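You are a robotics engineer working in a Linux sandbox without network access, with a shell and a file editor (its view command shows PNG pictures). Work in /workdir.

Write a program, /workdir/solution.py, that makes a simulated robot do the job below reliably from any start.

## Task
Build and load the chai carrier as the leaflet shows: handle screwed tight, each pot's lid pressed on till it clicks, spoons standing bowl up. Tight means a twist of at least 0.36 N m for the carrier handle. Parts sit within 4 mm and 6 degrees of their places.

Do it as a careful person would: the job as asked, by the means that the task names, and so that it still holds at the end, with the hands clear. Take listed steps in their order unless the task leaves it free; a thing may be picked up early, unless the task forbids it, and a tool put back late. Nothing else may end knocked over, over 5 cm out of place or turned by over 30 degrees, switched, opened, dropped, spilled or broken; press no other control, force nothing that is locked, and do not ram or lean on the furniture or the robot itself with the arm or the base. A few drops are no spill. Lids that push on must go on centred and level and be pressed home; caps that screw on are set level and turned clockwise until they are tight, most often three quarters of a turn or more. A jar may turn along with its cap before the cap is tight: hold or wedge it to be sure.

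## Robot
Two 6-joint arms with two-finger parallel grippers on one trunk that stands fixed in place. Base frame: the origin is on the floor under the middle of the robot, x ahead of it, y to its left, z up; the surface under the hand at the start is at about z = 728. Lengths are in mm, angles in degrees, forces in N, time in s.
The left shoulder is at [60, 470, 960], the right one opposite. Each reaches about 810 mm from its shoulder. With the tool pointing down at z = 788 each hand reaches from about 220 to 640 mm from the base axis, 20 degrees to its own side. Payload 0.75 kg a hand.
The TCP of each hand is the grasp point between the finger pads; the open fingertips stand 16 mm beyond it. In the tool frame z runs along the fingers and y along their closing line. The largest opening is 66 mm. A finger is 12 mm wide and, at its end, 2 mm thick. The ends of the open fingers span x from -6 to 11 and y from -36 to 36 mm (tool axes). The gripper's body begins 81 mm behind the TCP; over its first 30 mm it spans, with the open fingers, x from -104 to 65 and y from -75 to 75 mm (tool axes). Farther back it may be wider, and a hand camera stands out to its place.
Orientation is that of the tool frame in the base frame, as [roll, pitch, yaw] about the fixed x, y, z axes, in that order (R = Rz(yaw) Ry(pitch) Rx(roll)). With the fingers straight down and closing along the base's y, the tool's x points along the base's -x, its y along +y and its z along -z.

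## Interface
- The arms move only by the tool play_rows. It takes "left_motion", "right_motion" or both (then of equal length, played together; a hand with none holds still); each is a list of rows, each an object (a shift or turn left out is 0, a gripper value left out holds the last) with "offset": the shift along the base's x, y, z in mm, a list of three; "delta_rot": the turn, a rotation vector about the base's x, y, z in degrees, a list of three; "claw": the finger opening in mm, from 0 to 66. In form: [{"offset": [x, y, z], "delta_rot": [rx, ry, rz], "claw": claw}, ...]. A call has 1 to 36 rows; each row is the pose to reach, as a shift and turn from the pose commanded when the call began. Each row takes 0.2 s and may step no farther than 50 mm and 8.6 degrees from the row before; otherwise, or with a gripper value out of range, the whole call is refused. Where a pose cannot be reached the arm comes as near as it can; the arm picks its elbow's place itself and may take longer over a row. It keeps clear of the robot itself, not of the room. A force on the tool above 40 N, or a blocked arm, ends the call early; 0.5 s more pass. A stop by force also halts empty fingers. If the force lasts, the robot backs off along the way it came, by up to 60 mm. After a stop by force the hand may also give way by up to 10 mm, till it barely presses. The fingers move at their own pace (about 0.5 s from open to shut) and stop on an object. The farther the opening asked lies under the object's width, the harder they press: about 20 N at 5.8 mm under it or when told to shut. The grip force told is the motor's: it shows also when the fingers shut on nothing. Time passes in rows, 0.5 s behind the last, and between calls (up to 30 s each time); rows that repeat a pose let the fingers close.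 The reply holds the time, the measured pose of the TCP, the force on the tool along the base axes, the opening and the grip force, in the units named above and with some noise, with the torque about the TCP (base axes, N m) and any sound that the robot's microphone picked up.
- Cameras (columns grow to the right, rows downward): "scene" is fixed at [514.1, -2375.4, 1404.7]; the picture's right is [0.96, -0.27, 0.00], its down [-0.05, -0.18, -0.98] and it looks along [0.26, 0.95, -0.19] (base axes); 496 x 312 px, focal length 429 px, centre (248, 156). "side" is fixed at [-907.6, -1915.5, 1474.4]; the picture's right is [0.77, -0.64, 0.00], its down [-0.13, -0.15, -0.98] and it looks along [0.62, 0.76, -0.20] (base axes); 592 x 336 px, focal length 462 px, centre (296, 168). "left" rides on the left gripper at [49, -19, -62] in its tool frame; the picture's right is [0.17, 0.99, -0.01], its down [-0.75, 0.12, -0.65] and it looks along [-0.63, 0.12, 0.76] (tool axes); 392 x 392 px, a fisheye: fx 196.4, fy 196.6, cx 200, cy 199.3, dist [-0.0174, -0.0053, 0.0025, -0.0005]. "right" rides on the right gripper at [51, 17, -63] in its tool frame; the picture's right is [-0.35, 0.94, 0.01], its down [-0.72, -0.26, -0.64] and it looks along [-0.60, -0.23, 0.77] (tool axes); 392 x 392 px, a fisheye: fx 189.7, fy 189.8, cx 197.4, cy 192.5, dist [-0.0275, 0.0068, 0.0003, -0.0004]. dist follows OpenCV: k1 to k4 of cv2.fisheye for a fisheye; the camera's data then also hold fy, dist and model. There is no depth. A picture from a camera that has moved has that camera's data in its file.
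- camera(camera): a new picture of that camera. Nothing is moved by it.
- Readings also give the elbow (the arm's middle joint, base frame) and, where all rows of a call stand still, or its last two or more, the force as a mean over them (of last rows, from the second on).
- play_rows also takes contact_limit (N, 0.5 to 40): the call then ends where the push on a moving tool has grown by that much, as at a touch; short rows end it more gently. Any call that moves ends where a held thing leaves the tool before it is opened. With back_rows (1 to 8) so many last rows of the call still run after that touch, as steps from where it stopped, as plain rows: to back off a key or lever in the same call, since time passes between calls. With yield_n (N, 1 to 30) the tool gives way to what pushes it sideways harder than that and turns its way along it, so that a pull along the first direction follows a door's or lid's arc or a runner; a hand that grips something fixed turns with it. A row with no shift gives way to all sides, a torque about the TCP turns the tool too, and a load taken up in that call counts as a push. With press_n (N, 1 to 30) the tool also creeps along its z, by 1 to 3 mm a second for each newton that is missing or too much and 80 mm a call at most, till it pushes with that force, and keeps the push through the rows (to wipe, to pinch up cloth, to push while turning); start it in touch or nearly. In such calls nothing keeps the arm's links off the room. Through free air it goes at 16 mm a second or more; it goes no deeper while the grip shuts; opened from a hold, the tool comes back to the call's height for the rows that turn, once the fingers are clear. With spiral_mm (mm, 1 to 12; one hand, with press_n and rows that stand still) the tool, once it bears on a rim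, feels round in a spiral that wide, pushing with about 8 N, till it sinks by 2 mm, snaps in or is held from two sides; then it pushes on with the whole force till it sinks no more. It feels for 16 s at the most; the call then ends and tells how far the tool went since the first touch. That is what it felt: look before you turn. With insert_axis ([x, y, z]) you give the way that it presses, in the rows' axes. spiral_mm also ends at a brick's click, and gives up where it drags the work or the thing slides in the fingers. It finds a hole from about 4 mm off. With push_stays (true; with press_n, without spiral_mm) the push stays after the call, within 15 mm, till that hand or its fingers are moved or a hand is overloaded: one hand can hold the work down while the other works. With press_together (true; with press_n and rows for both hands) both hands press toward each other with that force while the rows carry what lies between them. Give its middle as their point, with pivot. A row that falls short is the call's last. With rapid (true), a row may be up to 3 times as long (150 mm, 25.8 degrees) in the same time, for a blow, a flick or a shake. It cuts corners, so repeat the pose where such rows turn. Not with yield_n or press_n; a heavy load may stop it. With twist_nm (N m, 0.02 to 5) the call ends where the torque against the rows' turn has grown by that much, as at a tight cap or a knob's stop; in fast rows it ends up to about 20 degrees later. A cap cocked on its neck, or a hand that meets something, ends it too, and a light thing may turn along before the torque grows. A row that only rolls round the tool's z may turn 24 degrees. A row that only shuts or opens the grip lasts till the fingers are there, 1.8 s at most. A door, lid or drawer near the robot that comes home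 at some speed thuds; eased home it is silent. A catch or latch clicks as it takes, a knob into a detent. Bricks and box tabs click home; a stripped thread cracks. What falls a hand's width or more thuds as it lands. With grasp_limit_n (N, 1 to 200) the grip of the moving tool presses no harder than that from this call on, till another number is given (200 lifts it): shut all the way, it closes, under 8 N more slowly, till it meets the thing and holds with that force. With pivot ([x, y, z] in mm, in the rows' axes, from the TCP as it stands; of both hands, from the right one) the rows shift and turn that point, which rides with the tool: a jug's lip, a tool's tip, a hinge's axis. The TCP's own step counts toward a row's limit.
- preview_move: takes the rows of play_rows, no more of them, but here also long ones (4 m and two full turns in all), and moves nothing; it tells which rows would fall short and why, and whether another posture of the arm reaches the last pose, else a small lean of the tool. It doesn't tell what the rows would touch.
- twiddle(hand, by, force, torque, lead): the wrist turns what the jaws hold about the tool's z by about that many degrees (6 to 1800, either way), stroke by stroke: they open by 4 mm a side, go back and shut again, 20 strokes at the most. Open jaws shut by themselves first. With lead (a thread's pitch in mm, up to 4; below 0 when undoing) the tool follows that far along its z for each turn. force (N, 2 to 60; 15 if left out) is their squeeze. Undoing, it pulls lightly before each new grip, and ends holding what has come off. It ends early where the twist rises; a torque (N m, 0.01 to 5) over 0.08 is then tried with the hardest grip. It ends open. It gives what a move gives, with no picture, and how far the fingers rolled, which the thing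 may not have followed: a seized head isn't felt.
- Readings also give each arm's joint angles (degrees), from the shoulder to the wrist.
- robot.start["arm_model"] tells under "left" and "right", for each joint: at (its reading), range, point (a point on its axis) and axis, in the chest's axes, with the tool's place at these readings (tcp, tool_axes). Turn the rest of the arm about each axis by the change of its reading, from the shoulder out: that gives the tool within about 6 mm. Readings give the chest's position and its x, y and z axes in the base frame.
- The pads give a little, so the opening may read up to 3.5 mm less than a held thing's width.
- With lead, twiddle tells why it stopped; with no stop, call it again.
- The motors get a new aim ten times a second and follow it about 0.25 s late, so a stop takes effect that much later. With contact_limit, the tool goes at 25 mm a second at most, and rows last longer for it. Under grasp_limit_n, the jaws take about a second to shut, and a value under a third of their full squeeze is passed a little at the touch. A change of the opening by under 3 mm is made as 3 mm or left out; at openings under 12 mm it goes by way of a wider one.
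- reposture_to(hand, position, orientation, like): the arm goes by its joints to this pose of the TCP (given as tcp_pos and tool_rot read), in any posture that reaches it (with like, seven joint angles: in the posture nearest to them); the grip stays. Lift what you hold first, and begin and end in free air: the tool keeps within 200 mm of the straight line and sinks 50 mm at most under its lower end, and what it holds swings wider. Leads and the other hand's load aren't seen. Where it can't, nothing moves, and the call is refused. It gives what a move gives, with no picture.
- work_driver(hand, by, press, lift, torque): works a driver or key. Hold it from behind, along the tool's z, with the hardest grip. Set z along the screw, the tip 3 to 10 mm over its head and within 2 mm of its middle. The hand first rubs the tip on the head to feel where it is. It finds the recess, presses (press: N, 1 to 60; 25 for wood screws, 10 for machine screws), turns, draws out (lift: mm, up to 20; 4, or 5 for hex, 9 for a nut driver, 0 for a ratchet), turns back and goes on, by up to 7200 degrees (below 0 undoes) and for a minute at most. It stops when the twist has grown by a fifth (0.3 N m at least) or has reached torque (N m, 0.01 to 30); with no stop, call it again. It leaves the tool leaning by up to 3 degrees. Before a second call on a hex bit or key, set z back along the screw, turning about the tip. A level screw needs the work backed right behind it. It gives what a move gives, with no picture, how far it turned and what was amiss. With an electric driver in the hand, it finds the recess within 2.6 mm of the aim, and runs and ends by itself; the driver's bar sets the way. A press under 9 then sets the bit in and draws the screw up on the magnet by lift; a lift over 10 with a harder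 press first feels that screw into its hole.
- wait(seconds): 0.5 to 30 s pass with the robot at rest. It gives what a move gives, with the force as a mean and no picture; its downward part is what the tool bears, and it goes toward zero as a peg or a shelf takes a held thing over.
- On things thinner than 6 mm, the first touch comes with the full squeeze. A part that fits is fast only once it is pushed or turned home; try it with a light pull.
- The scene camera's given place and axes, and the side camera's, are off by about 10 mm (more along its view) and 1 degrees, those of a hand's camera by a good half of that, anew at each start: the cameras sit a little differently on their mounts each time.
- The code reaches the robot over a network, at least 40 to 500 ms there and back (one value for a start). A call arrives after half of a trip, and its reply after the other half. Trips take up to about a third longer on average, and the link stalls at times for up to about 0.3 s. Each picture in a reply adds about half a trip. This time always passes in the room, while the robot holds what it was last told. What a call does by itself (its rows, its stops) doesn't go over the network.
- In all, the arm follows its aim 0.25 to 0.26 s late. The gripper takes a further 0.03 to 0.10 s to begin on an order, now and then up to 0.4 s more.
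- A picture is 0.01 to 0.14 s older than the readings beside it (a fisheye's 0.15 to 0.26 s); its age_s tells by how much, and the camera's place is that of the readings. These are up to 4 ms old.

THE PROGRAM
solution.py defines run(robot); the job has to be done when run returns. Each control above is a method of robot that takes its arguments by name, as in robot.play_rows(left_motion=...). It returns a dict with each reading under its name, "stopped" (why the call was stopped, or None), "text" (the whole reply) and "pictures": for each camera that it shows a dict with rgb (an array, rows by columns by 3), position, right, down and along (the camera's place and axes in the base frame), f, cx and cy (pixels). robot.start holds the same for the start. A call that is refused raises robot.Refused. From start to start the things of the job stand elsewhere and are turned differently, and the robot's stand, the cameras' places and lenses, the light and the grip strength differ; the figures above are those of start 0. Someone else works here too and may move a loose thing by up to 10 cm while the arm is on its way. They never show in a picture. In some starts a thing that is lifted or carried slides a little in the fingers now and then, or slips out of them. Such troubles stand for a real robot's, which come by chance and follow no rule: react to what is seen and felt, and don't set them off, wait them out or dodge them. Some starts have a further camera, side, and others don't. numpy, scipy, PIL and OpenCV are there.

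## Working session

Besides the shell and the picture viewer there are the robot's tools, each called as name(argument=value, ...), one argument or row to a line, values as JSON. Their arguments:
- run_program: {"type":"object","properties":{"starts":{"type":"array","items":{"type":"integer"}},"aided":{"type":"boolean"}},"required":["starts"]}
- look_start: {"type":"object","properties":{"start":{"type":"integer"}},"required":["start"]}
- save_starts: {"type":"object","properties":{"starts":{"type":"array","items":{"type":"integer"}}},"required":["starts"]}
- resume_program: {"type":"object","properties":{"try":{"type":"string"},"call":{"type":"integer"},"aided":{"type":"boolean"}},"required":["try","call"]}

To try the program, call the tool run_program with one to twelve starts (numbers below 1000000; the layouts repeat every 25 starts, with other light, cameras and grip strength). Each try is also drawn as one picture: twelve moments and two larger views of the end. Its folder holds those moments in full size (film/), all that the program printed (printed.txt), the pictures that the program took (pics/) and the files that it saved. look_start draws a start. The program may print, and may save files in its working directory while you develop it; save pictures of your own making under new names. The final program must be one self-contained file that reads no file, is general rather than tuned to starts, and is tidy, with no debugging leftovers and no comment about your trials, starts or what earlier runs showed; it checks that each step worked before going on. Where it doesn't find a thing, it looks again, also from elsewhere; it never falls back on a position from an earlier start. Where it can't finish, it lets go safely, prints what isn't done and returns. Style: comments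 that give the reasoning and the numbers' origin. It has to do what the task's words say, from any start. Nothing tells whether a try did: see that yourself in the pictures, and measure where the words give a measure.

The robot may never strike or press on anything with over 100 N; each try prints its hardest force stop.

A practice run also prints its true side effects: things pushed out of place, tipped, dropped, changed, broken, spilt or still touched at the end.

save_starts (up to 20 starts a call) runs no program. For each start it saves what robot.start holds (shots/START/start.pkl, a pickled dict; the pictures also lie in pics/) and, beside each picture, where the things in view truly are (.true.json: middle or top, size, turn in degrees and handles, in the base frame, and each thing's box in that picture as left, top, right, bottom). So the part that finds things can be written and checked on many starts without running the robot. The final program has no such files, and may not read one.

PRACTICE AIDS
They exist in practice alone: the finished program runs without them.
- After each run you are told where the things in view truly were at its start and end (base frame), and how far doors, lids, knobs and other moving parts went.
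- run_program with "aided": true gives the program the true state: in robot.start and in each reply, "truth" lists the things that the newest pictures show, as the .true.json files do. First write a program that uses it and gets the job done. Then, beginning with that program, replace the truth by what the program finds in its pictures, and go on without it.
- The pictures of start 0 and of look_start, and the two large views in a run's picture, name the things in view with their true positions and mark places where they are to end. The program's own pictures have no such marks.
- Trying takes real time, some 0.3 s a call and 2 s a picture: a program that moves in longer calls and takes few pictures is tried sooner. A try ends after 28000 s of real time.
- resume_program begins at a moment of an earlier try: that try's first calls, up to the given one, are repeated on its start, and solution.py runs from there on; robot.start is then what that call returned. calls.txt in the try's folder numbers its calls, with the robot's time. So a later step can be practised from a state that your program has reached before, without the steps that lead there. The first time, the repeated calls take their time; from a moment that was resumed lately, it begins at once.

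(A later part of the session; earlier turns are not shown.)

```bash
cd /workdir && wc -l src/* && grep -n "^def \|^class " src/80_job.py
```

```text
   137 src/10_geometry.py
   219 src/20_arm.py
   235 src/30_view.py
   182 src/35_shapes.py
   140 src/40_calib.py
   191 src/45_find.py
   225 src/50_room.py
   166 src/55_survey.py
   171 src/60_plan.py
   364 src/70_skills.py
   384 src/80_job.py
    79 src/90_run.py
    87 src/dev.py
  2580 total
7:def apart(a, b):
11:def sink_plate(room, arm, target):
42:def lift_plate(room, plan, sagging):
59:def fit_plate(room):
100:def straight_way(start, goal, step):
104:def tow_way(room, goal):
135:def slide_carrier(room, arm, way, hand):
147:def rest_spots(room, stations, spots=None):
164:def move_rest(room, stations, spots=None, needed=True):
172:def tow_plan(room, arm, way):
178:def tow(room, arm, way):
198:def bring_near(room):
223:def pushing_hands(plate, best):
235:def push_toward(room, home):
257:def clear_way(room, needed=True):
266:def put_back(room):
289:def turn_bar(arm):
302:def on_bar(arm, handle):
309:def stand_handle(room, handle, height, along):
316:def find_bar(room, arm, handle):
331:def screw_on_handle(room):
```

```bash
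cd /workdir && cat src/80_job.py
```

```text
# --------------------------------------------------------------------------------------
# The job.
# --------------------------------------------------------------------------------------
CARRIER_BODY = box((-165, 165), (-77, 77), (0, PLATE_SEAT))


def apart(a, b):
    return norm((origin(a) - origin(b))[:2])


def sink_plate(room, arm, target):
    """Lower the plate over the stud and then the pins; tells whether it got there. Where it
    lands on them it is stirred, aimed 5 mm deeper, which makes some 2 N. A harder push tips it
    in the fingers while the hand sinks on, so only the camera can tell how far it has got."""
    plate = arm.held
    for height in (60, 36, 36, 36):
        room.travel(arm, arm.solve(shift(height * Z) @ target @ inv(arm.in_hand))[0])
        check_hold(room, arm)
        if height < 40 and lean(plate.pose) < 3:
            break
    hand = inv(level(plate.pose, origin(plate.pose)[2])) @ arm.pose  # a slight sag is left as it is
    arm.settle(shift(32 * Z) @ target @ hand, within=0.6)
    circles = [shift(radius * heading(np.arange(0, 361, 40))) for radius in (1, 1.6, 2.2, 3)]
    turns = [turn(2, angle * np.array([0.5, 1, 0, -0.5, -1])) for angle in (0.6, 1.2, 2)]
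    for top, stirs in ((STUD_TOP, circles), (PIN_TOP, turns)):
        landed = top + 3 - PLATE_SEAT  # the plate is 3 mm thick
        goal = shift((landed - 5) * Z) @ target
        for stir in (*stirs, None):
            arm.move(shift(-1.5 * Z) @ goal @ hand, step=2.5)
            check_hold(room, arm)
            note('SINK', landed, (origin(arm.pose) - origin(target @ hand)), untwist(inv(target) @ plate.pose), rel('ring plate'))  #DEV
            if (origin(plate.pose) - origin(target))[2] < landed - 2:
                break
            if stir is None or lean(plate.pose) > 10:
                arm.move(shift(36 * Z) @ target @ hand, step=5)
                return False
            arm.follow(arm.solve(goal @ stir @ hand)[0])
    arm.move(target @ hand, step=2.5)
    return True


def lift_plate(room, plan, sagging):
    """Lift the plate till its lowest edge is clear of the rest. One that is to sag is held
    lightly meanwhile, so that it does so now, with that edge on the rest, and not on the way."""
    arm, plate, loosest = plan.arm, plan.thing, 20
    grasp(room, plan)
    for _ in range(10):
        if apply(plate.pose, plate.shape.corners)[:, 2].min() < room.table + PLATE_REST + 8:
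            arm.move(shift(25 * Z) @ arm.pose, step=5, grasp_limit_n=20 if sagging else 200)
        elif sagging and lean(arm.in_hand) > 180 - 34 and loosest > 8:
            loosest -= 4
            arm.grip(0, grasp_limit_n=loosest)
        else:
            break
        check_hold(room, arm)
    arm.grip(0, grasp_limit_n=200)


def fit_plate(room):
    """The held plate hides the base, so the empty hand goes there first to measure it. From
    then on the other hand's camera tells by how much the base has moved."""
    base, plate = room.one("base"), room.one("plate")
    seats = shift(PLATE_SEAT * Z) @ HALF_TURN
    sagging = min(arm.strength() for arm in room.arms) < FIRM_GRIP
    plan = Plan(room, plate, base.pose @ seats, grips=SAGGING_GRIPS if sagging else None)
    arm, views = plan.arm, []
    find_carrier(room, arm.partner)
    watched = base.pose
    get_ready(room, plan)
    for rise in (85, 35):
        room.travel(arm, room.raised(arm, arm.solve(plan.target @ plan.end_grip)[0], rise)[-1])
        views.append(arm.look())
    if not locate_carrier(room, views, STUD_TOP * Z):
        raise Trouble("the base is not where it was")
    correction = base.pose @ inv(watched)
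    note('correction', sagging, untwist(inv(watched) @ base.pose))  #DEV
    lift_plate(room, plan, sagging)
    aside = arm.q
    for aim in AIMS:
        room.travel(arm, aside)
        find_carrier(room, arm.partner)
        room.park(arm.partner)
        note('watched', untwist(inv(watched) @ base.pose), tsay('base'))  #DEV
        move_carrier(room, correction @ (base.pose if apart(base.pose, watched) > 1.5 else watched))
        target = best_place(room, arm, base.pose @ seats)
        if sink_plate(room, arm, shift(aim) @ target):
            break
    else:
        raise Trouble("the plate does not go over the stud and the pins")
    release(arm)
    found = refit(Thing("plate", target), [arm.look()], slack=(6, 6, 6, 4, 4, 4), reaches=(10, 8, 6, 4, 3, 2))
    plate.pose, off = found.pose, untwist(inv(target) @ found.pose)
    note('INSPECT plate', found.merit, off, rel('ring plate'))  #DEV
    if found.merit < 1 or abs(off[2]) > 4.5 or norm(off[3:5]) > 2.5:  # on one pin it would lean by 3 degrees
        raise Trouble("the plate does not lie flat on the sleeve")
    plate.seat = inv(base.pose) @ target
    move_carrier(room, level(plate.pose @ inv(plate.seat), origin(base.pose)[2]))


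def straight_way(start, goal, step):
    return np.array([between(start, goal, part) for part in np.linspace(0, 1, int(apart(start, goal) / step) + 2)])


def tow_way(room, goal):
    """Poses by which the carrier slides to about the goal, keeping as far as it can from
    what stands beside its way. Found stage by stage on a lattice."""
    line = straight_way(room.one("base").pose, goal, 8)
    side, yaw = combos(np.arange(-60, 61, 4), np.arange(-22.5, 23, 1.5))
    poses = line[:, None] @ shift(np.outer(side, X)) @ turn(2, yaw)
    others = room.obstacles(room.carrier() + room.all("rest"))
    gaps = np.array([clearance(row, [CARRIER_BODY], others) for row in poses])
    costs = np.exp(-gaps / 4) + 0.01 * ((side / 30)**2 + (yaw / 10)**2)

    def excess(arm, points, reach):
        return np.maximum(norm((points - origin(arm.shoulder))[..., :2]) - reach, 0)

    # In the end, one hand has to stand upright over the stud, and one that reaches the spoons
    # has to get round behind the handle. The reaches follow from the arm's links.
    ends, spoons = poses[-1], room.one("block").middle
    costs[-1] = 4 * costs[-1] + 0.1 * np.min([excess(arm, origin(ends), 555) for arm in room.arms], 0) + 0.02 * np.min(
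        [excess(arm, spoons, 740) + excess(arm, origin(ends @ shift([-150 * arm.sign, 58, 0])), 530) for arm in room.arms], 0)
    steps = cdist(*[np.c_[side / 4, yaw / 1.5]] * 2)
    steps = np.where(steps < 1.5, 0.004 * steps, np.inf)
    total, came = np.where((side == 0) & (yaw == 0), 0, np.inf), []
    for cost in costs[1:]:
        came.append((total + steps).argmin(1))
        total = (total + steps).min(1) + cost
    way = [total.argmin()]
    for before in came[::-1]:
        way.insert(0, before[way[0]])
    note('tow gap', gaps[np.arange(len(way)), way].min())  #DEV
    return poses[np.arange(len(way)), way]


def slide_carrier(room, arm, way, hand):
    """Take the hand along with the carrier, keeping its pose in the carrier's axes."""
    q, ok = arm.solve(way @ hand)
    if not ok.all():
        raise Trouble("the carrier's way is out of reach")
    arm.follow(q[1:])
    arm.follow([2 * q[-1] - arm.q])  # the soft arm lags under the drag: go on by as much
    note('towed', untwist(inv(arm.true_pose(q[-1])) @ arm.pose), tsay('base'), tsay('handle'))  #DEV
    arm.follow([arm.q])
    move_carrier(room, level(arm.pose @ inv(hand), room.table))


def rest_spots(room, stations, spots=None):
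    """Where the plate's rest may go, on the given spots or anywhere free, and what will be in
    the way when it is taken from there: the carrier at the stations, with its handle and with
    the glasses, or with the pots too if the glasses are in by now."""
    rest, filled = room.one("rest"), BIG_HOLES[:6 if room.loose("glass") else 8]
    load = np.vstack([SHAPES["base"].spheres, SHAPES["plate"].spheres + [0, 0, PLATE_SEAT, 0],
                      rod(40 * Z, 150 * Z, 6, 10), spheres(ring(172 * Z, 32, 16)[:, :3], 10)]
                     + [rod(hole + 30 * Z, hole + 80 * Z, 33, 15) for hole in filled])
    later = np.vstack([room.obstacles(room.carrier() + [rest])]
                      + [spheres(apply(pose, load[:, :3]), load[:, 3]) for pose in stations])
    if spots is None:
        spots = free_spots(room, rest, later, 4)
    if not len(spots):
        raise Trouble("there is no free spot for the rest")
    return (spots[:, None] @ HALF_TURN).reshape(-1, 4, 4), later


def move_rest(room, stations, spots=None, needed=True):
    spots, later = rest_spots(room, stations, spots)
    plan = Plan(room, room.one("rest"), spots, later=later)
    if needed or plan.cost < np.inf:
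        pick(room, plan)
        put_down(room, plan.arm, plan.target)


def tow_plan(room, arm, way):
    plate = room.one("plate")
    others = room.obstacles(room.carrier() + room.all("rest"))
    return Plan(room, plate, way[-1:] @ plate.seat, [arm], others, grips=WEB_GRIPS)


def tow(room, arm, way):
    """Pull the carrier along by its plate. Should the fingers lose it, they take it anew,
    since half way the carrier leaves no spot for the rest in the other hand."""
    base, goal = room.one("base"), way[-1]
    for _ in range(3):
        try:
            grasp(room, tow_plan(room, arm, way))
            slide_carrier(room, arm, way, inv(way[0]) @ arm.pose)
        except Trouble as trouble:
            print(f"While pulling the carrier: {trouble}.")
            room.failed.append(arm.pose)
        release(arm, 20)
        if not locate_carrier(room, [arm.look()]):
            find_carrier(room, arm)
        if apart(base.pose, goal) < 25:
            return
        way = tow_way(room, goal)
    raise Trouble("the carrier does not come along")


def bring_near(room):
    """The base stands too far off for an upright hand, so it takes the place of the rest: one
    hand holds the rest up while the other pulls the carrier by its plate."""
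    base = room.one("base")
    if not room.homes:
        room.wanted["rest"] = 1
        take_stock(room, [view for arm in room.arms for view in room.look_at(arm, room.centre)], patch(room.centre, 200))
        room.homes = {name: level(room.one(name).pose, room.table) for name in ("rest", "base")}
    near, far = room.homes["rest"], room.homes["base"]
    # Nearer than x = 358, a hand would not fit between the carrier and the robot's deck.
    goal = between(near, far, max(358 - origin(near)[0], 0) / (origin(far) - origin(near))[0])
    rest, way = room.one("rest"), tow_way(room, goal)
    if apart(way[0], way[-1]) < 25:
        return
    spots, later = rest_spots(room, way[-1:])
    lift = min((Plan(room, rest, spots, [arm], later) for arm in room.arms),
               key=lambda plan: plan.cost + tow_plan(room, plan.arm.partner, way).cost)
    pick(room, lift)
    room.park(lift.arm)
    tow(room, lift.arm.partner, way)
    room.park(lift.arm.partner)
    spots, later = rest_spots(room, [base.pose])
    put_down(room, lift.arm, best_place(room, lift.arm, np.vstack([spots, [lift.target]]), later))


def pushing_hands(plate, best):
    """Poses of the shut fingers in touch with the plate's near edge: at the best spot along
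    it, or else at those where the load leaves most room."""
    hands = Grips(*[([x, -84, -11], np.arange(20, 161, 10), TILTS[1:9], 16, 0, 0, abs(x - best) / 15)
                    for x in (best, 0, -85, 85)])
    for _ in range(4):
        gaps = clearance(hands.poses, finger_pieces(0), rod([-120, -74, -2], [120, -74, -2], 0, 2))
        hands.poses = shift(np.outer(gaps, Y)) @ hands.poses
    hands.poses = inv(plate.seat) @ shift(PLATE_SEAT * Z) @ hands.poses  # the plate may lie either way round
    return hands


def push_toward(room, home):
    """Push the carrier on by 50 mm at most, along a line through its middle. A line that passes
    beside the middle steers it, as if its friction acted 130 mm out."""
    base, plate = room.one("base"), room.one("plate")
    x, y, _, _, _, yaw = untwist(inv(base.pose) @ home)
    slant = np.clip(x / max(y, 25), -0.35, 0.35)  # more, and the fingers would slide along the edge
    way = base.pose @ shift(np.outer(np.linspace(-12, np.clip(y - 4, 25, 50), 9), [slant, 1, 0]))
    hands = pushing_hands(plate, -74 * slant + np.clip(130**2 * np.radians(yaw) / max(y, 80), -70, 70))
    plan = Plan(room, plate, way[-1:] @ plate.seat, later=room.obstacles(room.carrier()), grips=hands)
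    note('PUSH', plan.arm.side, plan.cost, x, y, yaw, 180 - lean(plan.grip), bearing(axis_of(plan.grip)), origin(plan.grip))  #DEV
    if plan.cost == np.inf:
        raise Trouble("no hand can get at the carrier's edge")
    arm, hand = plan.arm, plate.seat @ plan.grip
    room.park(arm.partner)
    arm.grip(0)
    room.travel(arm, arm.solve(shift(30 * Z) @ way[0] @ hand)[0])
    arm.settle(way[0] @ hand, within=2.5, tries=2)
    slide_carrier(room, arm, way, hand)
    arm.move(base.pose @ shift([0, -25, 25]) @ hand, step=10)
    find_carrier(room)


def clear_way(room, needed=True):
    """Take the rest out of the carrier's way home. This is tried as soon as the glasses have
    left room for it, since pots are handed from arm to arm on that ground."""
    base, rest = room.one("base"), room.one("rest")
    way = straight_way(base.pose, room.homes["base"], 40)
    if clearance(way, [CARRIER_BODY], rest.spheres()).min() < 0:
        move_rest(room, [*(way @ shift(12 * X)), *(way @ shift(-12 * X)), base.pose @ shift(-50 * Y)], needed=needed)


def put_back(room):
    """Push the carrier home, since a grip on the handle might work it loose; then bring the
    rest home. The task allows 50 mm, of which half is left for errors."""
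    base, rest, homes = room.one("base"), room.one("rest"), room.homes
    for _ in range(10):
        _, y, _, _, _, yaw = untwist(inv(base.pose) @ homes["base"])
        if y < (18 if abs(yaw) < 15 else -5):  # one that is askew may go a little beyond
            break
        clear_way(room)
        push_toward(room, homes["base"])
    if apart(base.pose, homes["base"]) > 40:
        raise Trouble("the carrier has not got back to its place")
    if apart(rest.pose, homes["rest"]) > 30:
        spots = homes["rest"] @ shift(box((0, -15, 15), (0, -15, 15), [0]))
        gaps = clearance(spots, rest.shape.pieces, room.obstacles([rest]))
        move_rest(room, [base.pose], spots[:1] if gaps[0] > 20 else spots[gaps >= min(gaps.max(), 6)])


# The task asks for 0.36 N m. The wrist's own friction reads as 0.1 more, and a margin is added.
TIGHT = 0.62
PITCH = 1.25  # an M8 thread


def turn_bar(arm):
    """One stroke clockwise, a call at a time since a thread comes tight within a few degrees.
    Gives the twist at its end."""
    arm.follow([arm.q], effort=pushing(arm, -3 * Z))
    twist_felt = 0.0
    while twist_felt < TIGHT and arm.q[5] < 156:
        arm.play([arm.command @ turn(2, min(16 if twist_felt < 0.2 else 2.5, 160 - arm.q[5]))])
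        twist_felt = arm.reply[arm.side + "_torque"][2]
        if twist_felt > .17: note('twist', arm.q[5], *feel(arm), tsay('handle'), tsay('base'))  #DEV
    arm.follow([arm.q - 0.5 * np.eye(6)[5]])
    return twist_felt


def on_bar(arm, handle):
    """The upright grip on the handle's bar that leaves the wrist most room to turn it."""
    grips = [frame(apply(handle.pose, (BAR_HEIGHT + 3) * Z), -Z, way * axis_of(handle.pose, 0)) for way in (1, -1)]
    q, ok = arm.solve(np.array(grips))
    return grips[np.where(ok & (q[:, 5] > -160), q[:, 5], np.inf).argmin()]


def stand_handle(room, handle, height, along):
    """Note how high the handle stands on the stud, and which way its bar points."""
    base = room.one("base")
    handle.seat = shift(height * Z) @ turn(2, bearing(along) - bearing(axis_of(base.pose, 0)))
    handle.pose = base.pose @ handle.seat


def find_bar(room, arm, handle):
    """Look how the handle stands on the stud; it may have turned any way."""
    views, height = [arm.look()], origin(handle.seat)[2]
    found = max((refit(Thing("handle", handle.pose @ turn(2, yaw)), views, slack=(5, 5, 3, 1, 1, 12))
                 for yaw in range(0, 180, 9)), key=lambda found: found.merit)
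    note('bar', found.merit, apply(inv(room.one("base").pose), origin(found.pose)), bearing(axis_of(found.pose, 0)), tsay('handle'))  #DEV
    record('seen', views[0].index, 'handle', found.pose)  #DEV
    if found.merit < 1:
        if height > PLATE_SEAT:  # it has not been turned yet, so it may have toppled
            handle.seat, room.in_work = None, handle
        raise Trouble("the handle is not seen on the stud")
    stand_handle(room, handle, height, axis_of(found.pose, 0))
    handle.pose = found.pose


def screw_on_handle(room):
    """One hand holds the carrier by its plate while the other turns the bar from above."""
    insert(room, "handle", THREAD_START * Z)
    handle, plate = room.one("handle"), room.one("plate")
    arm = room.nearest_arm(handle.middle)
    holder = arm.partner
    room.fixtures.append(rod(apply(handle.pose, 270 * Z), apply(handle.pose, 370 * Z), 130, 30))  # the turning hand
    plan = Plan(room, plate, plate.pose[None], [holder], grips=WEB_GRIPS)
    room.fixtures.pop()
    grasp(room, plan)
    arm.grip(44)
    room.travel(arm, arm.solve(shift(BACK * Z) @ on_bar(arm, handle))[0])
    find_bar(room, arm, handle)
    goal = on_bar(arm, handle)
    room.travel(arm, arm.solve(shift(BACK * Z) @ goal)[0])
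    for _ in range(14):  # half a turn each; the thread is about four turns long
        arm.move(goal, step=10)
        arm.settle(goal, within=1.2, tries=2)
        if not 13 < arm.grip(0) < 23:
            raise Trouble("the fingers missed the handle's bar")
        begin = arm.q[5]
        tight = turn_bar(arm) >= TIGHT
        note('stroke', arm.q[5], origin(arm.pose) - origin(goal), *feel(arm), tsay('handle'), tsay('base'))  #DEV
        goal = goal @ turn(2, arm.q[5] - begin) @ shift((arm.q[5] - begin) / 360 * PITCH * Z)
        stand_handle(room, handle, PLATE_SEAT, axis_of(goal, 0))
        arm.grip(44)
        arm.move(shift(32 * Z) @ goal, step=12)
        if tight:
            break
        arm.follow(np.linspace(arm.q, arm.q - 180 * np.eye(6)[5], 24))
        goal = goal @ turn(2, 180)
    release(holder, 20)
    move_carrier(room, plate.pose @ inv(plate.seat))
    if not tight:
        raise Trouble("the handle turns but does not come tight")


# The leaflet's steps. Far holes are filled before near ones, which would be in the hand's way.
POTS = (("white", 40), ("green", -40))
STEPS = [
    ("the sleeve on the stud", insert, "sleeve", TRAY_FLOOR * Z),
    ("the ring plate on the base", fit_plate),
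    ("the carrier within reach", bring_near),
    ("the handle screwed on tight", screw_on_handle),
    *[(f"glass {i + 1} in its hole", insert, "glass", spot)
      for i, spot in enumerate(box((50, -50, -128), (40, -40), [TRAY_FLOOR]))],
    ("the plate's rest out of the way", clear_way, False),
    *[(f"the {colour} pot in its hole", insert, colour + " pot", [128, y, TRAY_FLOOR]) for colour, y in POTS],
    *[(f"the {colour} lid pressed on", insert, colour + " lid", [128, y, 66]) for colour, y in POTS],
    *[(f"the {which} spoon in its hole", insert, "spoon", [0, y, SPOON_SEAT]) for which, y in (("far", 58), ("near", -58))],
    ("the carrier and the plate's rest back in their places", put_back),
]
```

```bash
cd /workdir && cat src/60_plan.py src/90_run.py
```

```text
# --------------------------------------------------------------------------------------
# Choosing how to hold a thing, so that one grip serves both to take and to place it.
# --------------------------------------------------------------------------------------
class Grips:
    """Tool poses in a thing's axes, each with its cost, the width between the pads, and
    the opening to come with. `ends` are the same grips at the time of placing."""

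    def __init__(self, *families):
        rows = []
        for point, azimuths, tilts, short, width, opening, cost, *rolled in families:
            azimuth, tilt, roll = combos(azimuths, tilts, (0, 180))
            # The pads' middle line lies 2.5 mm off the TCP.
            poses = aimed(point, azimuth, tilt, roll + sum(rolled)) @ shift([-2.5, 0, -short])
            rows.append((poses, cost + (tilt / 50)**2, 0 * tilt + width, 0 * tilt + opening))
        self.poses, self.costs, self.widths, self.openings = map(np.concatenate, zip(*rows))
        self.ends = self


TILTS, FINE_TILTS = np.arange(0, 71, 7), np.arange(0, 43, 2)
GRIPS = {  # where the fingers aim, azimuths, tilts, how far short the TCP stays, width, opening, cost
    # A glass at the limit of the reach is taken with the very tips.
    "glass": Grips((72 * Z, [0], TILTS, 0, 54, 66, 0), (76 * Z, [0], TILTS[7:], 12, 54, 66, 1.5),
                   *[(79 * Z, [0], (56, 60, 64, 68), short, 53, 66, short / 5) for short in (19, 23, 27)]),
    "pot": Grips((60 * Z, [0], TILTS, 2, 49.5, 66, 0)),
    "lid": Grips((24.5 * Z, [0], TILTS, 6.5, 16, 34, 0)),
    "sleeve": Grips((26 * Z, [0], TILTS, 3, 22, 40, 0.15), (28 * Z, [0], (37, 39, 41), 7, 22, 40, 0)),
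    # A spoon is held by its stem: its rounded bowl would swivel between the pads. Steep
    # fingers have to pass the bowl's flat faces; slanting ones reach under it from any side.
    "spoon": Grips((77 * Z, [0], np.arange(0, 71, 2.5), 10, 6, 22, 0),
                   (67 * Z, np.arange(15, 180, 15), TILTS[6:], 10, 6, 22, 0.3),
                   (67 * Z, [90], np.arange(42, 127, 7), 14, 6, 22, 1)),
    # The handle by its stem where it balances, by its bar from above, or, as it lies, across its bar.
    "handle": Grips(*[(z * Z, [90], np.arange(35, 127, 7), 10, 8, 26, cost) for z, cost in ((62, 1), (74, 0.1), (82, 0), (88, 0.1))],
                    (70 * Z, [70, 110], np.arange(42, 127, 14), 11.5, 8, 20, 0.8),
                    (92 * Z, [60, 68, 112, 120], np.arange(56, 99, 7), 11.5, 8, 20, 1.2),
                    (105 * Z, [90], np.arange(76, 127, 14), 10, 8, 26, 1),
                    (BAR_HEIGHT * Z, [0], TILTS[:4], 4, 18.5, 40, 0),
                    *[([x, 0, BAR_HEIGHT], np.arange(48, 133, 7), [76, 90], 9, 17, 31, 1, 90) for x in (24, -24)]),
    # The plate is held by a web between two holes near its middle; farther out it twists free.
    "plate": Grips(([50, 0, -1.5], [0, 180], FINE_TILTS, 6, 28, 50, 1.5),
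                   ([0, 40, -1.5], [270], FINE_TILTS, 6, 48, 66, 0), ([0, 40, -1.5], [90], FINE_TILTS, 6, 48, 66, 1)),
    "rest": Grips(*[([89, y, 10], [90, 270], np.arange(0, 50, 4), 9, 12, 26, abs(y) / 100)
                    for y in (45, 24, -24, -45)]),
}
CAMERA_AT = [50, 0, -62]  # in the tool's axes, about the same for both hands
# A camera that looks straight along a pot cannot tell its lean.
GRIPS["pot"].costs += 1.5 * (norm(apply(GRIPS["pot"].poses, [CAMERA_AT])[:, 0, :2]) < 33)
# It does not see a spoon's tip that lies behind the fingers, whose ends are 28 degrees in from it.
_sight = unit(origin(inv(GRIPS["spoon"].poses)) - CAMERA_AT)
GRIPS["spoon"].costs += 5 * (_sight[:, 0] < -np.sin(np.radians(22)))
# In a grip of under 31 N the plate sags about the closing line, till the fingers jam in its
# holes at a tilt of about 44 degrees. The nearer the grip is to that tilt, the better.
FIRM_GRIP = 31
SAGGING_GRIPS, _sagged = [Grips(([50, 0, -1.5], [180], tilts, 5, 28, 50, 2), ([0, 40, -1.5], [270], tilts, 5, 48, 66, 0))
                          for tilts in (FINE_TILTS, 44 + 0 * FINE_TILTS)]
SAGGING_GRIPS.ends = _sagged
SAGGING_GRIPS.costs += (lean(SAGGING_GRIPS.poses) - lean(_sagged.poses)) / 20
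for _grips in (GRIPS["plate"], _sagged):  # a camera that skims the plate tells poorly how it hangs
    _grips.costs += (50 / np.maximum(apply(_grips.poses, [CAMERA_AT])[:, 0, 2], 20))**2
# Once it is on the base, the plate is only pulled or held still, so any web will do.
WEB_GRIPS = Grips(*[([x, 0, -1.5], [0, 180], TILTS[:8], 6, 28, 50, 0) for x in (50, 128, -50, -128)],
                  *[([0, y, -1.5], [90, 270], TILTS[:8], 6, 48, 66, 0) for y in (40, -40)],
                  *[(at, [0, 180], TILTS[:8], 6, 8.5, 30, 1.5) for at in box((50, 128, -50, -128), (70, -70), [-1.5])],
                  *[(at, [90, 270], TILTS[:8], 6, 8.5, 30, 2) for at in box((158, -158), (40, -40), [-1.5])])
# The turns about its own z under which a thing is the same to take, and the same once placed.
ANY_TURN, HALF_TURN = turn(2, np.arange(0, 360, 10)), turn(2, np.array([0, 180]))
ROUND = ("glass", "pot", "lid", "sleeve")
BACK = 48.0  # the hand comes and goes along its fingers from this far off
# How far a thing is lifted to come free, or lowered to go home: the depth of its seat and more.
STROKE = {"glass": 52, "pot": 52, "lid": 25, "sleeve": 66, "spoon": 48, "handle": 30, "plate": 36, "rest": 30}


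def rate(room, arm, thing, grips, places, obstacles):
    """The cost of every grip (last axis) on a thing at each of several poses; infinite
    where the hand cannot get there, or cannot come and go freely."""
    stroke = STROKE[thing.kind]
    reserve = min(room.reserve, 0) if arm.held is thing else room.reserve
    poses = places[:, None] @ grips.poses
    stops = np.array([poses, poses @ shift(-BACK / 2 * Z), poses @ shift(-BACK * Z),
                      *[shift(stroke * part * Z) @ poses for part in (1 / 3, 2 / 3, 1)]])
    q, far = backward(arm.shoulder, stops)
    # Room to the limits for later corrections, roughly in millimetres at the fingers.
    spare = np.minimum(q - arm.zeros - JOINT_LOW, JOINT_HIGH + arm.zeros - q) * [4, 4, 2, 0.6, 0.6, 0.6]
    spare = np.minimum(spare.min(-1), WRIST_REACH - far).min(0)
    body = hand_pieces(arm)
    ok = (spare > max(reserve, 0)) & (np.abs(q - q[0]).max((0, -1)) < 35) & (clearance(grips.poses, body, thing.shape.spheres) > reserve)
    gap = np.full(ok.shape, reserve - 2.0)
    gap[ok] = clearance(stops[:, ok].reshape(-1, 4, 4), body, obstacles, room.table).reshape(len(stops), -1).min(0) - 4
    floor = room.table - 30 * (thing.kind == "rest")  # on its low bars, the tips are meant to come that near
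    for opening in np.unique(grips.openings):
        some = (gap > reserve - 2) & (grips.openings == opening)
        closing = zip(finger_pieces(opening), finger_pieces(grips.widths[grips.openings == opening].min()))
        fingers = clearance(stops[:, some].reshape(-1, 4, 4), list(map(np.vstack, closing)), obstacles, floor)
        gap[some] = np.minimum(gap[some], fingers.reshape(len(stops), -1).min(0))
    cost = 1.5 * np.exp(-gap / 5) + np.exp(-np.abs(spare) / 8) + (q[0, ..., 3] / 110)**2 + (q[0, ..., 5] / 300)**2
    cost += 0.7 * np.exp(-np.abs(WRIST_REACH - far[0]) / 20)  # a stretched arm is less steady
    if thing.kind == "rest":  # it comes down some millimetres off, and has to be taken again from there
        around = clearance(places, thing.shape.pieces, obstacles)[:, None]
        cost += 4 * np.exp(-around / 8) + 3 * np.exp(-gap / 8)
    if thing.kind == "handle":  # the plate has to show under its foot, and the picture ends 59 degrees out
        sight = unit(origin(inv(grips.poses @ arm.mount) @ shift(-25 * Z)))
        cost += np.clip((np.degrees(np.arccos(sight[:, 2])) - 59) / 8, 0, 1.5)
        socket = apply(inv(grips.poses), ring(9 * Z, 13, 12)[:, :3]).reshape(-1, 3)  # nor may the fingers hide that
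        hidden = behind(map(faces_of, finger_pieces(9, FINGER_SEEN)), socket, origin(arm.mount), 0)
        cost += hidden.reshape(-1, 12).mean(1)**3
    for pose in room.failed:  # what has gone wrong once is tried another way
        cost += np.exp(-norm(origin(poses) - origin(pose)) / 60 - norm(norm(poses[..., :3, :3] - pose[:3, :3])) / 0.6)
    return np.where(gap > reserve - 2, cost, np.inf)


def free_spots(room, thing, obstacles, least_gap=10):
    """Poses in which a thing can be put down for a while, apart from everything else. Only
    the ground between the parts as first seen is known to be bare table."""
    if thing.stands_in_hole:  # it is just turned where it stands
        return thing.pose @ ANY_TURN[1:18:2]
    pose, _, period = RESTS[thing.kind][0]
    pose = shift(-apply(pose, thing.shape.middle) * [1, 1, 0]) @ pose
    axes = shift(room.centre) @ turn(2, bearing(axis_of(room.one("base").pose, 0)))
    x, y, yaw = combos(range(-400, 480, 16), range(-96, 330, 16), np.arange(0, period or 1, period / 12 or 1))
    poses = axes @ shift(np.c_[x, y, 0 * x]) @ turn(2, yaw) @ pose
    beyond = (apply(poses, thing.shape.corners)[..., :2] @ room.ground[:, :2].T).max(1) + room.ground[:, 2]
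    gap = np.minimum(clearance(poses, thing.shape.pieces, obstacles), 20 - beyond.max(1))
    spacing = np.clip(np.sqrt(np.sum(gap > least_gap)), 8, 40) * (2 if period == 360 else 1)  # a few hundred at most
    found = []
    while gap.max() > least_gap:
        best = gap.argmax()
        found.append(poses[best])
        gap[(yaw == yaw[best]) & (np.hypot(x - x[best], y - y[best]) < spacing)] = 0
    if thing.kind == "sleeve":  # small enough to stand between the holes of the ring plate
        found += list(room.one("plate").pose @ shift(box([0], (29, -29), [0])))
    return np.reshape(found, (-1, 4, 4))


class Plan:
    """The cheapest way for one of the arms to take a thing to one of the targets. Where no
    single grip serves well, it leads to a spot where another grip or arm can take over.
    `later` are the obstacles at the time of placing, if they differ from those now."""
    EXTRA_MOVE = 2.5

    def __init__(self, room, thing, targets, arms=None, later=None, relay=False, grips=None):
        arms, grips = arms or room.arms, grips or GRIPS[thing.kind]
        # What is built in cannot be turned end for end.
        alike = HALF_TURN[:1] if thing.seat is not None else ANY_TURN if thing.kind in ROUND else HALF_TURN
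        now = room.obstacles([thing])

        def costs(places, grips=grips, obstacles=now):  # by place, then by arm and grip
            rates = [rate(room, arm, thing, grips, places.reshape(-1, 4, 4), obstacles) + grips.costs / 2 for arm in arms]
            return np.hstack(rates).reshape(*places.shape[:-2], -1)

        self.thing = thing
        taking, placing = costs(thing.pose @ alike), costs(targets, grips.ends, now if later is None else later)
        self.cost, self.final = (taking.min(0) + placing.min(0)).min(), True
        if relay and self.cost > 2 * self.EXTRA_MOVE and taking.min() < np.inf:
            spots = free_spots(room, thing, now)[:, None] @ alike[::2 if thing.kind in ROUND else 1]
            if len(spots):
                passing = np.array([costs(spot) for spot in spots])
                best = passing.min(1)
                onward = (best + placing.min(0)).min(1) + self.EXTRA_MOVE
                onward = np.minimum(onward, ((best[:, None] + best).min(2) + onward).min(1) + self.EXTRA_MOVE)
                total = (best + taking.min(0)).min(1) + onward
                if total.min() < self.cost:
                    self.cost, self.final = total.min(), False
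                    targets, placing = spots[total.argmin()], passing[total.argmin()]
        choice = (taking.min(0) + placing.min(0)).argmin()
        side, i = divmod(choice, len(grips.poses))
        turned = alike[taking[:, choice].argmin()]
        self.grip, self.target = turned @ grips.poses[i], targets[placing[:, choice].argmin()] @ inv(turned)
        self.end_grip = turned @ grips.ends.poses[i]
        self.arm, self.width, self.opening = arms[side], grips.widths[i], grips.openings[i]


# --------------------------------------------------------------------------------------
# Running the steps, and recovering from trouble.
# --------------------------------------------------------------------------------------
def set_aside(room, arm):
    """Put what is held back where it came from, or else on any free spot."""
    thing = arm.held
    turns = ANY_TURN if thing.kind in ROUND else HALF_TURN
    spots = arm.taken_from[None]
    if thing.kind not in ("plate", "spoon"):  # these two go nowhere but on their rest or block
        spots = spots[clearance(spots, thing.shape.pieces, room.obstacles()) > 0]
        spots = np.vstack([spots, free_spots(room, thing, room.obstacles())])
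    put_down(room, arm, best_place(room, arm, (spots[:, None] @ turns).reshape(-1, 4, 4)))


def set_down_anyhow(room, arm):
    """The last resort: go over the spot that the thing came from, if there is a way, and lower
    it till it rests on whatever is below, or as far as the arm can."""
    arm.guess_command()
    arm.fix_command()
    hands = np.array([arm.taken_from @ inv(arm.in_hand), arm.taken_at])  # as it stood, or as it was taken
    q, ok = arm.solve(shift(np.outer((0, 30, 70, 120, 200), Z)) @ hands[:, None])
    for goal in [goal for goal in q[:, 1:][ok[:, 1:] & ok[:, :1]] if room.route(arm, goal) is not None][:1]:
        with contextlib.suppress(Trouble):
            room.travel(arm, goal)
    if arm.held:
        lowest = apply(arm.pose @ arm.in_hand, arm.held.shape.corners)[:, 2].min()
        with contextlib.suppress(Trouble):
            lower(arm, shift((room.table - lowest) * Z) @ arm.pose)
    release(arm)


def clear_hands(room):
    """Let go of everything without dropping it, and take the hands away."""
    for arm in sorted(room.arms, key=lambda arm: bool(arm.held and arm.held.seat is None)):
        for unload in (set_aside, set_aside, set_down_anyhow, set_down_anyhow):
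            try:
                if arm.held and arm.held.seat is None:
                    unload(room, arm)
                elif not room.is_parked(arm):
                    release(arm)
                room.park(arm)
                break
            except Exception as trouble:
                note('CLEARING', repr(trouble), '>'.join(f.name for f in traceback.extract_tb(trouble.__traceback__)[1:]))  #DEV
                print(f"While clearing the {arm.side} hand: {trouble}.")
                room.failed.append(arm.pose)


TRIES = 5


def attempt(robot, room, what, step, *args):
    """Do a step; after trouble, let go, see how things stand now, and try again."""
    for tries in range(TRIES):
        try:
            if tries and room.ground is not None:
                look_again(room, everywhere=tries > 1)
            step(room, *args)
            checkpoint(room)  #DEV
            room.failed, room.reserve = [], RESERVE
            return True
        except Exception as trouble:  # also a refused call, or a fit that breaks down on some picture
            print(f"Trouble with {what}: {trouble}.")
            note('TROUBLE', type(trouble).__name__, 'at', '>'.join(f.name for f in traceback.extract_tb(trouble.__traceback__)[1:]))  #DEV
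            room.failed += [arm.pose for arm in room.arms if not room.is_parked(arm)]
            clear_hands(room)
    return False


def run(robot):
    room = Room(robot)
    steps = [("the parts found", prepare)] + STEPS
    room, steps = resume(robot, room, steps)  #DEV
    while steps and (attempt(robot, room, *steps[0]) or steps[0][1] is clear_way):  # that one can wait
        steps.pop(0)
    if len(steps) > 1 and room.homes and attempt(robot, room, *steps[-1]):  # tidy up all the same
        steps.pop()
    clear_hands(room)
    print("Not done: " + "; ".join(step[0] for step in steps) + "." if steps else "The carrier is built and loaded.")
```

```bash
cd /workdir && cat src/50_room.py
```

```text
# --------------------------------------------------------------------------------------
# What stands where, and ways through it.
# --------------------------------------------------------------------------------------
# The rest of the hand in tool axes, as convex pieces (from the task's figures and from
# pictures of one hand by the other): the fingers' rail, the wrist, the bracket on its back.
HAND_BODY = [box((-30, 25), (-75, 75), (-76, -102)), box((-32, 28), (-30, 30), (-100, -215)),
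             box((-115, -30), (-23, 23), (-88, -137))]
CAMERA_BODY = box((-14, 14), (-14, 14), (3, -20))  # in the camera's axes
# The robot's own deck, where rows are cut short: it ends at x = 180 and z = 840.
DECK = np.vstack([rod([x, -600, 820], [x, 600, 820], 21, 15) for x in (160, 125)]
                 + [spheres(box([100], (-470, 470), [860]), 70)])
# A way leaves each of its ends by one of these steps aside, and then by one of the rises.
SIDESTEPS = [0 * Z, *[far * heading(angle) + 15 * Z for far in (35, 75) for angle in range(0, 360, 45)]]
KEPT_LEVEL = ("pot", "plate")  # one would spill, the other swing in the fingers
RISES = (0, 50, 100, 160, 220)
RESERVE = 2.5  # room that a plan leaves, since a grip never comes out quite as planned


def hand_pieces(arm):
    return HAND_BODY + [apply(arm.told_mount, CAMERA_BODY)]


def clearance(poses, pieces, obstacles, floor=-np.inf):
    """Least gap between the convex pieces, at each of the poses, and the spheres or the
    floor. Gaps over 30 mm are not told apart."""
    if len(poses) > 300:  # in lots, to spare memory
        return np.concatenate([clearance(lot, pieces, obstacles, floor)
                               for lot in np.array_split(poses, len(poses) // 300 + 1)])
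    gap = np.full(len(poses), 30.0)
    for piece in pieces if len(poses) else []:
        corners = apply(poses, piece)
        gap = np.minimum(gap, corners[..., 2].min(1) - floor)
        reach = obstacles[:, 3:] + 30
        near = obstacles[np.all((obstacles[:, :3] + reach > corners.min((0, 1)))
                                & (obstacles[:, :3] - reach < corners.max((0, 1))), 1)]
        apart = cdist(corners.mean(1), near[:, :3]) - near[:, 3] - norm(piece - piece.mean(0)).max()
        i, j = np.nonzero(apart < gap[:, None])
        local = np.einsum("nij,ni->nj", poses[i, :3, :3], near[j, :3] - origin(poses)[i])
        faces = faces_of(piece)
        np.minimum.at(gap, i, (local @ faces[:, :3].T + faces[:, 3]).max(1) - near[j, 3])
    return gap


class Room:
    """The table and everything on it, as spheres that the hands keep away from."""

    def __init__(self, robot):
        self.arms = [Arm(robot, "left"), Arm(robot, "right")]
        self.arms[1].partner, self.arms[0].partner = self.arms
        self.table = TABLE_ABOUT
        # Till the table has been surveyed, nothing goes lower than the tallest part stands.
        self.floor = TABLE_ABOUT + 160
        self.centre = None  # the spot of the table where the ring plate lay
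        self.ground = None  # the sides of the patch of table that the parts stood on
        self.things, self.fixtures = [], [DECK]
        self.wanted = dict(STOCK)  # how many of each thing there have to be
        self.homes = {}  # where the things stood that are moved only for a while
        self.in_work = None  # the thing that was handled last
        self.failed = []  # tool poses at which something went wrong
        self.reserve = RESERVE

    def all(self, name):
        return [thing for thing in self.things if thing.name == name]

    def one(self, name):
        if not self.all(name):
            raise Trouble(f"the {name} is nowhere to be seen")
        return self.all(name)[0]

    def loose(self, name):
        return [thing for thing in self.all(name) if thing.seat is None]

    def carrier(self):
        return [thing for thing in self.things if thing.seat is not None or thing.kind == "base"]

    def top_of_carrier(self):
        return self.one("plate" if any(thing.kind == "plate" for thing in self.carrier()) else "base")

    def nearest_arm(self, point):
        return min(self.arms, key=lambda arm: norm(origin(arm.shoulder) - point))

    def resting(self, but=None):
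        return [thing for thing in self.things if thing not in (but, *[arm.held for arm in self.arms])]

    def obstacles(self, ignore=()):
        return np.vstack([t.spheres() for t in self.resting() if t not in ignore] + self.fixtures)

    def body_of(self, arm):
        """An arm's hand, forearm and load, as an obstacle to the other arm."""
        wrist = apply(arm.pose, -HAND * Z)
        hand = [(a + b) / 2 for piece in hand_pieces(arm) for i, a in enumerate(piece) for b in piece[i:]]
        parts = [spheres(apply(arm.pose, np.vstack(finger_pieces(arm.width) + hand)), 12),
                 rod(apply(arm.pose, -70 * Z), wrist, 35, 25), rod(wrist, arm.reply[arm.side + "_elbow"], 45, 40)]
        if arm.held:
            arm.held.pose = arm.pose @ arm.in_hand
            parts.append(arm.held.spheres())
        return np.vstack(parts)

    def home(self, arm):
        """Out to the arm's own side, high over the table and out of the other's way."""
        return arm.solve(aimed(origin(arm.nominal) + [300, -60 * arm.sign, 50], -12 * arm.sign, 10))[0]

    def raised(self, arm, q, rise):
        """The way straight up from a posture, drawn in toward the shoulder where it must be."""
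        pose = arm.true_pose(q)
        for back in (0, 0.3, 0.6, 1.0) if rise else ():
            path = arm.straight(shift(rise * (Z - back * heading(arm.outward(origin(pose))))) @ pose, q, 20)
            if path is not None:
                return path
        return []

    def route(self, arm, goal):
        """Motor angles that lead to a posture without touching anything, or None."""
        pieces = finger_pieces(arm.width) + hand_pieces(arm)
        if arm.held:
            pieces += [apply(arm.in_hand, piece) for piece in arm.held.shape.pieces]
        ends, other = arm.true_pose(np.array([arm.q, goal])), self.body_of(arm.partner)
        other[:, 3] += max(clearance(ends, pieces, other).min() - 12, 0)  # a wide berth, if the ends allow
        obstacles = np.vstack([self.obstacles(), other])
        end_gaps = clearance(ends, pieces, obstacles, self.floor)
        if end_gaps[1] < -3:
            return None
        # Should these sag on a long way, their far edges drop by up to 80 and 40 mm.
        far = arm.held and np.abs(goal - arm.q).max() > 25
        wanted_rise = {"plate": 160, "rest": 100}.get(arm.held.kind, 0) if far else 0

        def lack(path):
            """How much of its safe distance a path lacks at the worst; 1 is a touch."""
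            path = np.array(path)
            poses = arm.true_pose(np.vstack([path, (path[1:] + path[:-1]) / 2]))
            if np.abs(np.diff(path, axis=0)).max(initial=0) > 31 or self.spills(arm, poses):
                return np.inf
            # 22 mm allows for sag and cut corners; near the ends, what they leave will do.
            away = cdist(origin(poses), origin(ends))
            need = np.minimum(22, (np.minimum(end_gaps - 2, 10) + 0.12 * np.maximum(away - 40, 0)).min(1))
            # Away from the ends, stay over the glasses too: one may have been moved.
            aside = cdist(origin(poses)[:, :2], origin(ends)[:, :2]).min(1)
            floor = np.maximum(self.floor, self.table + 80 * (aside > 80))
            return max(0, ((need - clearance(poses, pieces, obstacles, floor)) / np.maximum(need, 5)).max())

        def exits(q, steps):
            """The best way out to each height."""
            legs = [[q] + leg for step in steps
                    for leg in [arm.straight(shift(step) @ arm.true_pose(q), q, 12)] if leg]
            legs = [leg for leg in legs if lack(leg) < 0.6] or [[q]]
            return [min((leg + self.raised(arm, leg[-1], rise) for leg in legs), key=lack) for rise in RISES]

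        best = (0.6, None)
        for steps, via in ((SIDESTEPS[:1], []), (SIDESTEPS, []), (SIDESTEPS, [self.home(arm)])):
            if not via:
                lasts = exits(goal, steps)
                pairs = [(first, last[::-1], min(up, down)) for up, first in zip(RISES, exits(arm.q, steps))
                         for down, last in zip(RISES, lasts)]
            for path, last, rise in sorted(pairs, key=lambda pair: len(pair[0] + pair[1])):
                for q in via + last[:1]:
                    path = path + self.sweep(arm, path[-1], q)
                path = path + last[1:]
                best = min(best, (max(lack(path), (wanted_rise - rise) / 300), path[1:]), key=lambda pair: pair[0])
                if best[0] < 0.1:
                    return best[1]
        note('tight route', best[0])  #DEV
        return best[1]

    def spills(self, arm, poses):
        return arm.held and arm.held.kind in KEPT_LEVEL and \
            lean(poses @ arm.in_hand).max() > lean(arm.pose @ arm.in_hand) + 12

    def sweep(self, arm, start, goal):
        """Evenly from one posture to another, with what is held kept level if it has to be."""
        count = int(np.max(np.abs(goal - start) / [3.5, 3.5, 4.5, 7, 6, 7])) + 1
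        path = np.linspace(start, goal, count + 1)[1:]
        if arm.held and arm.held.kind in KEPT_LEVEL:
            ups = np.linspace(*axis_of(arm.true_pose(np.array([start, goal])) @ arm.in_hand), count + 1)[1:]
            for q, up in zip(path, unit(ups)):
                wrist = arm.true_pose(q) @ shift(-HAND * Z)
                righting = np.degrees(np.cross(axis_of(wrist @ arm.in_hand), up)) @ wrist[:3, :3]
                upright, ok = arm.solve(wrist @ twist(np.r_[0, 0, 0, righting]) @ shift(HAND * Z))
                if ok:
                    q[:] = upright
        return list(path)

    def travel(self, arm, goal):
        path = self.route(arm, goal)
        if path is None:
            self.failed.append(arm.true_pose(goal))
            raise Trouble(f"no free way for the {arm.side} arm")
        arm.extra_trail *= 0.7
        stopped = arm.follow(path)
        if stopped:
            raise Trouble(f"the {arm.side} arm was stopped on its way: {stopped}")
        miss = untwist(inv(arm.true_pose(goal)) @ arm.pose)
        arm.command_known &= norm(miss[:3]) < 6 and norm(miss[3:]) < 1  # what friction can explain
        arm.fix_command()
        if norm(origin(arm.pose) - origin(arm.true_pose(goal))) > 14:
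            raise Trouble(f"the {arm.side} arm is held up at {origin(arm.pose).round()}")

    def is_parked(self, arm):
        return norm(origin(arm.pose) - origin(arm.true_pose(self.home(arm)))) < 30

    def park(self, arm):
        if not self.is_parked(arm):
            self.travel(arm, self.home(arm))

    def look_at(self, arm, point, swing=0, tilt=5, away=210):
        """Take a picture of a spot, from about `away` with the least tilt that the arm can
        reach; steeper if the deck would hide it. Gives it in a list, empty if there is no way."""
        if not arm.partner.held:
            self.park(arm.partner)
        for more in (0, 50, 100):
            tilts = np.r_[tilt:62:4.0, tilt - 4:-25:-4.0]
            q, ok = arm.solve(aimed(point, arm.outward(point) + swing, tilts)
                              @ shift(np.outer(away + more + tilts, [0.08, 0, -1])))
            in_sight = ok & past_deck(origin(arm.true_pose(q) @ arm.mount), point - 40 * X)
            for goal in q[in_sight if in_sight.any() else ok][:4:3]:
                pose, pieces = arm.true_pose(goal[None]), finger_pieces(arm.width) + hand_pieces(arm)
                obstacles = np.vstack([self.obstacles(), self.body_of(arm.partner) + [0, 0, 0, 18]])
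                if clearance(pose, pieces, obstacles, self.floor) > 12 and self.route(arm, goal) is not None:
                    try:
                        self.travel(arm, goal)
                    except Trouble as trouble:  # a picture from where it has got to may do as well
                        print(f"On the way to look: {trouble}.")
                    return [arm.look()]
        return []
```

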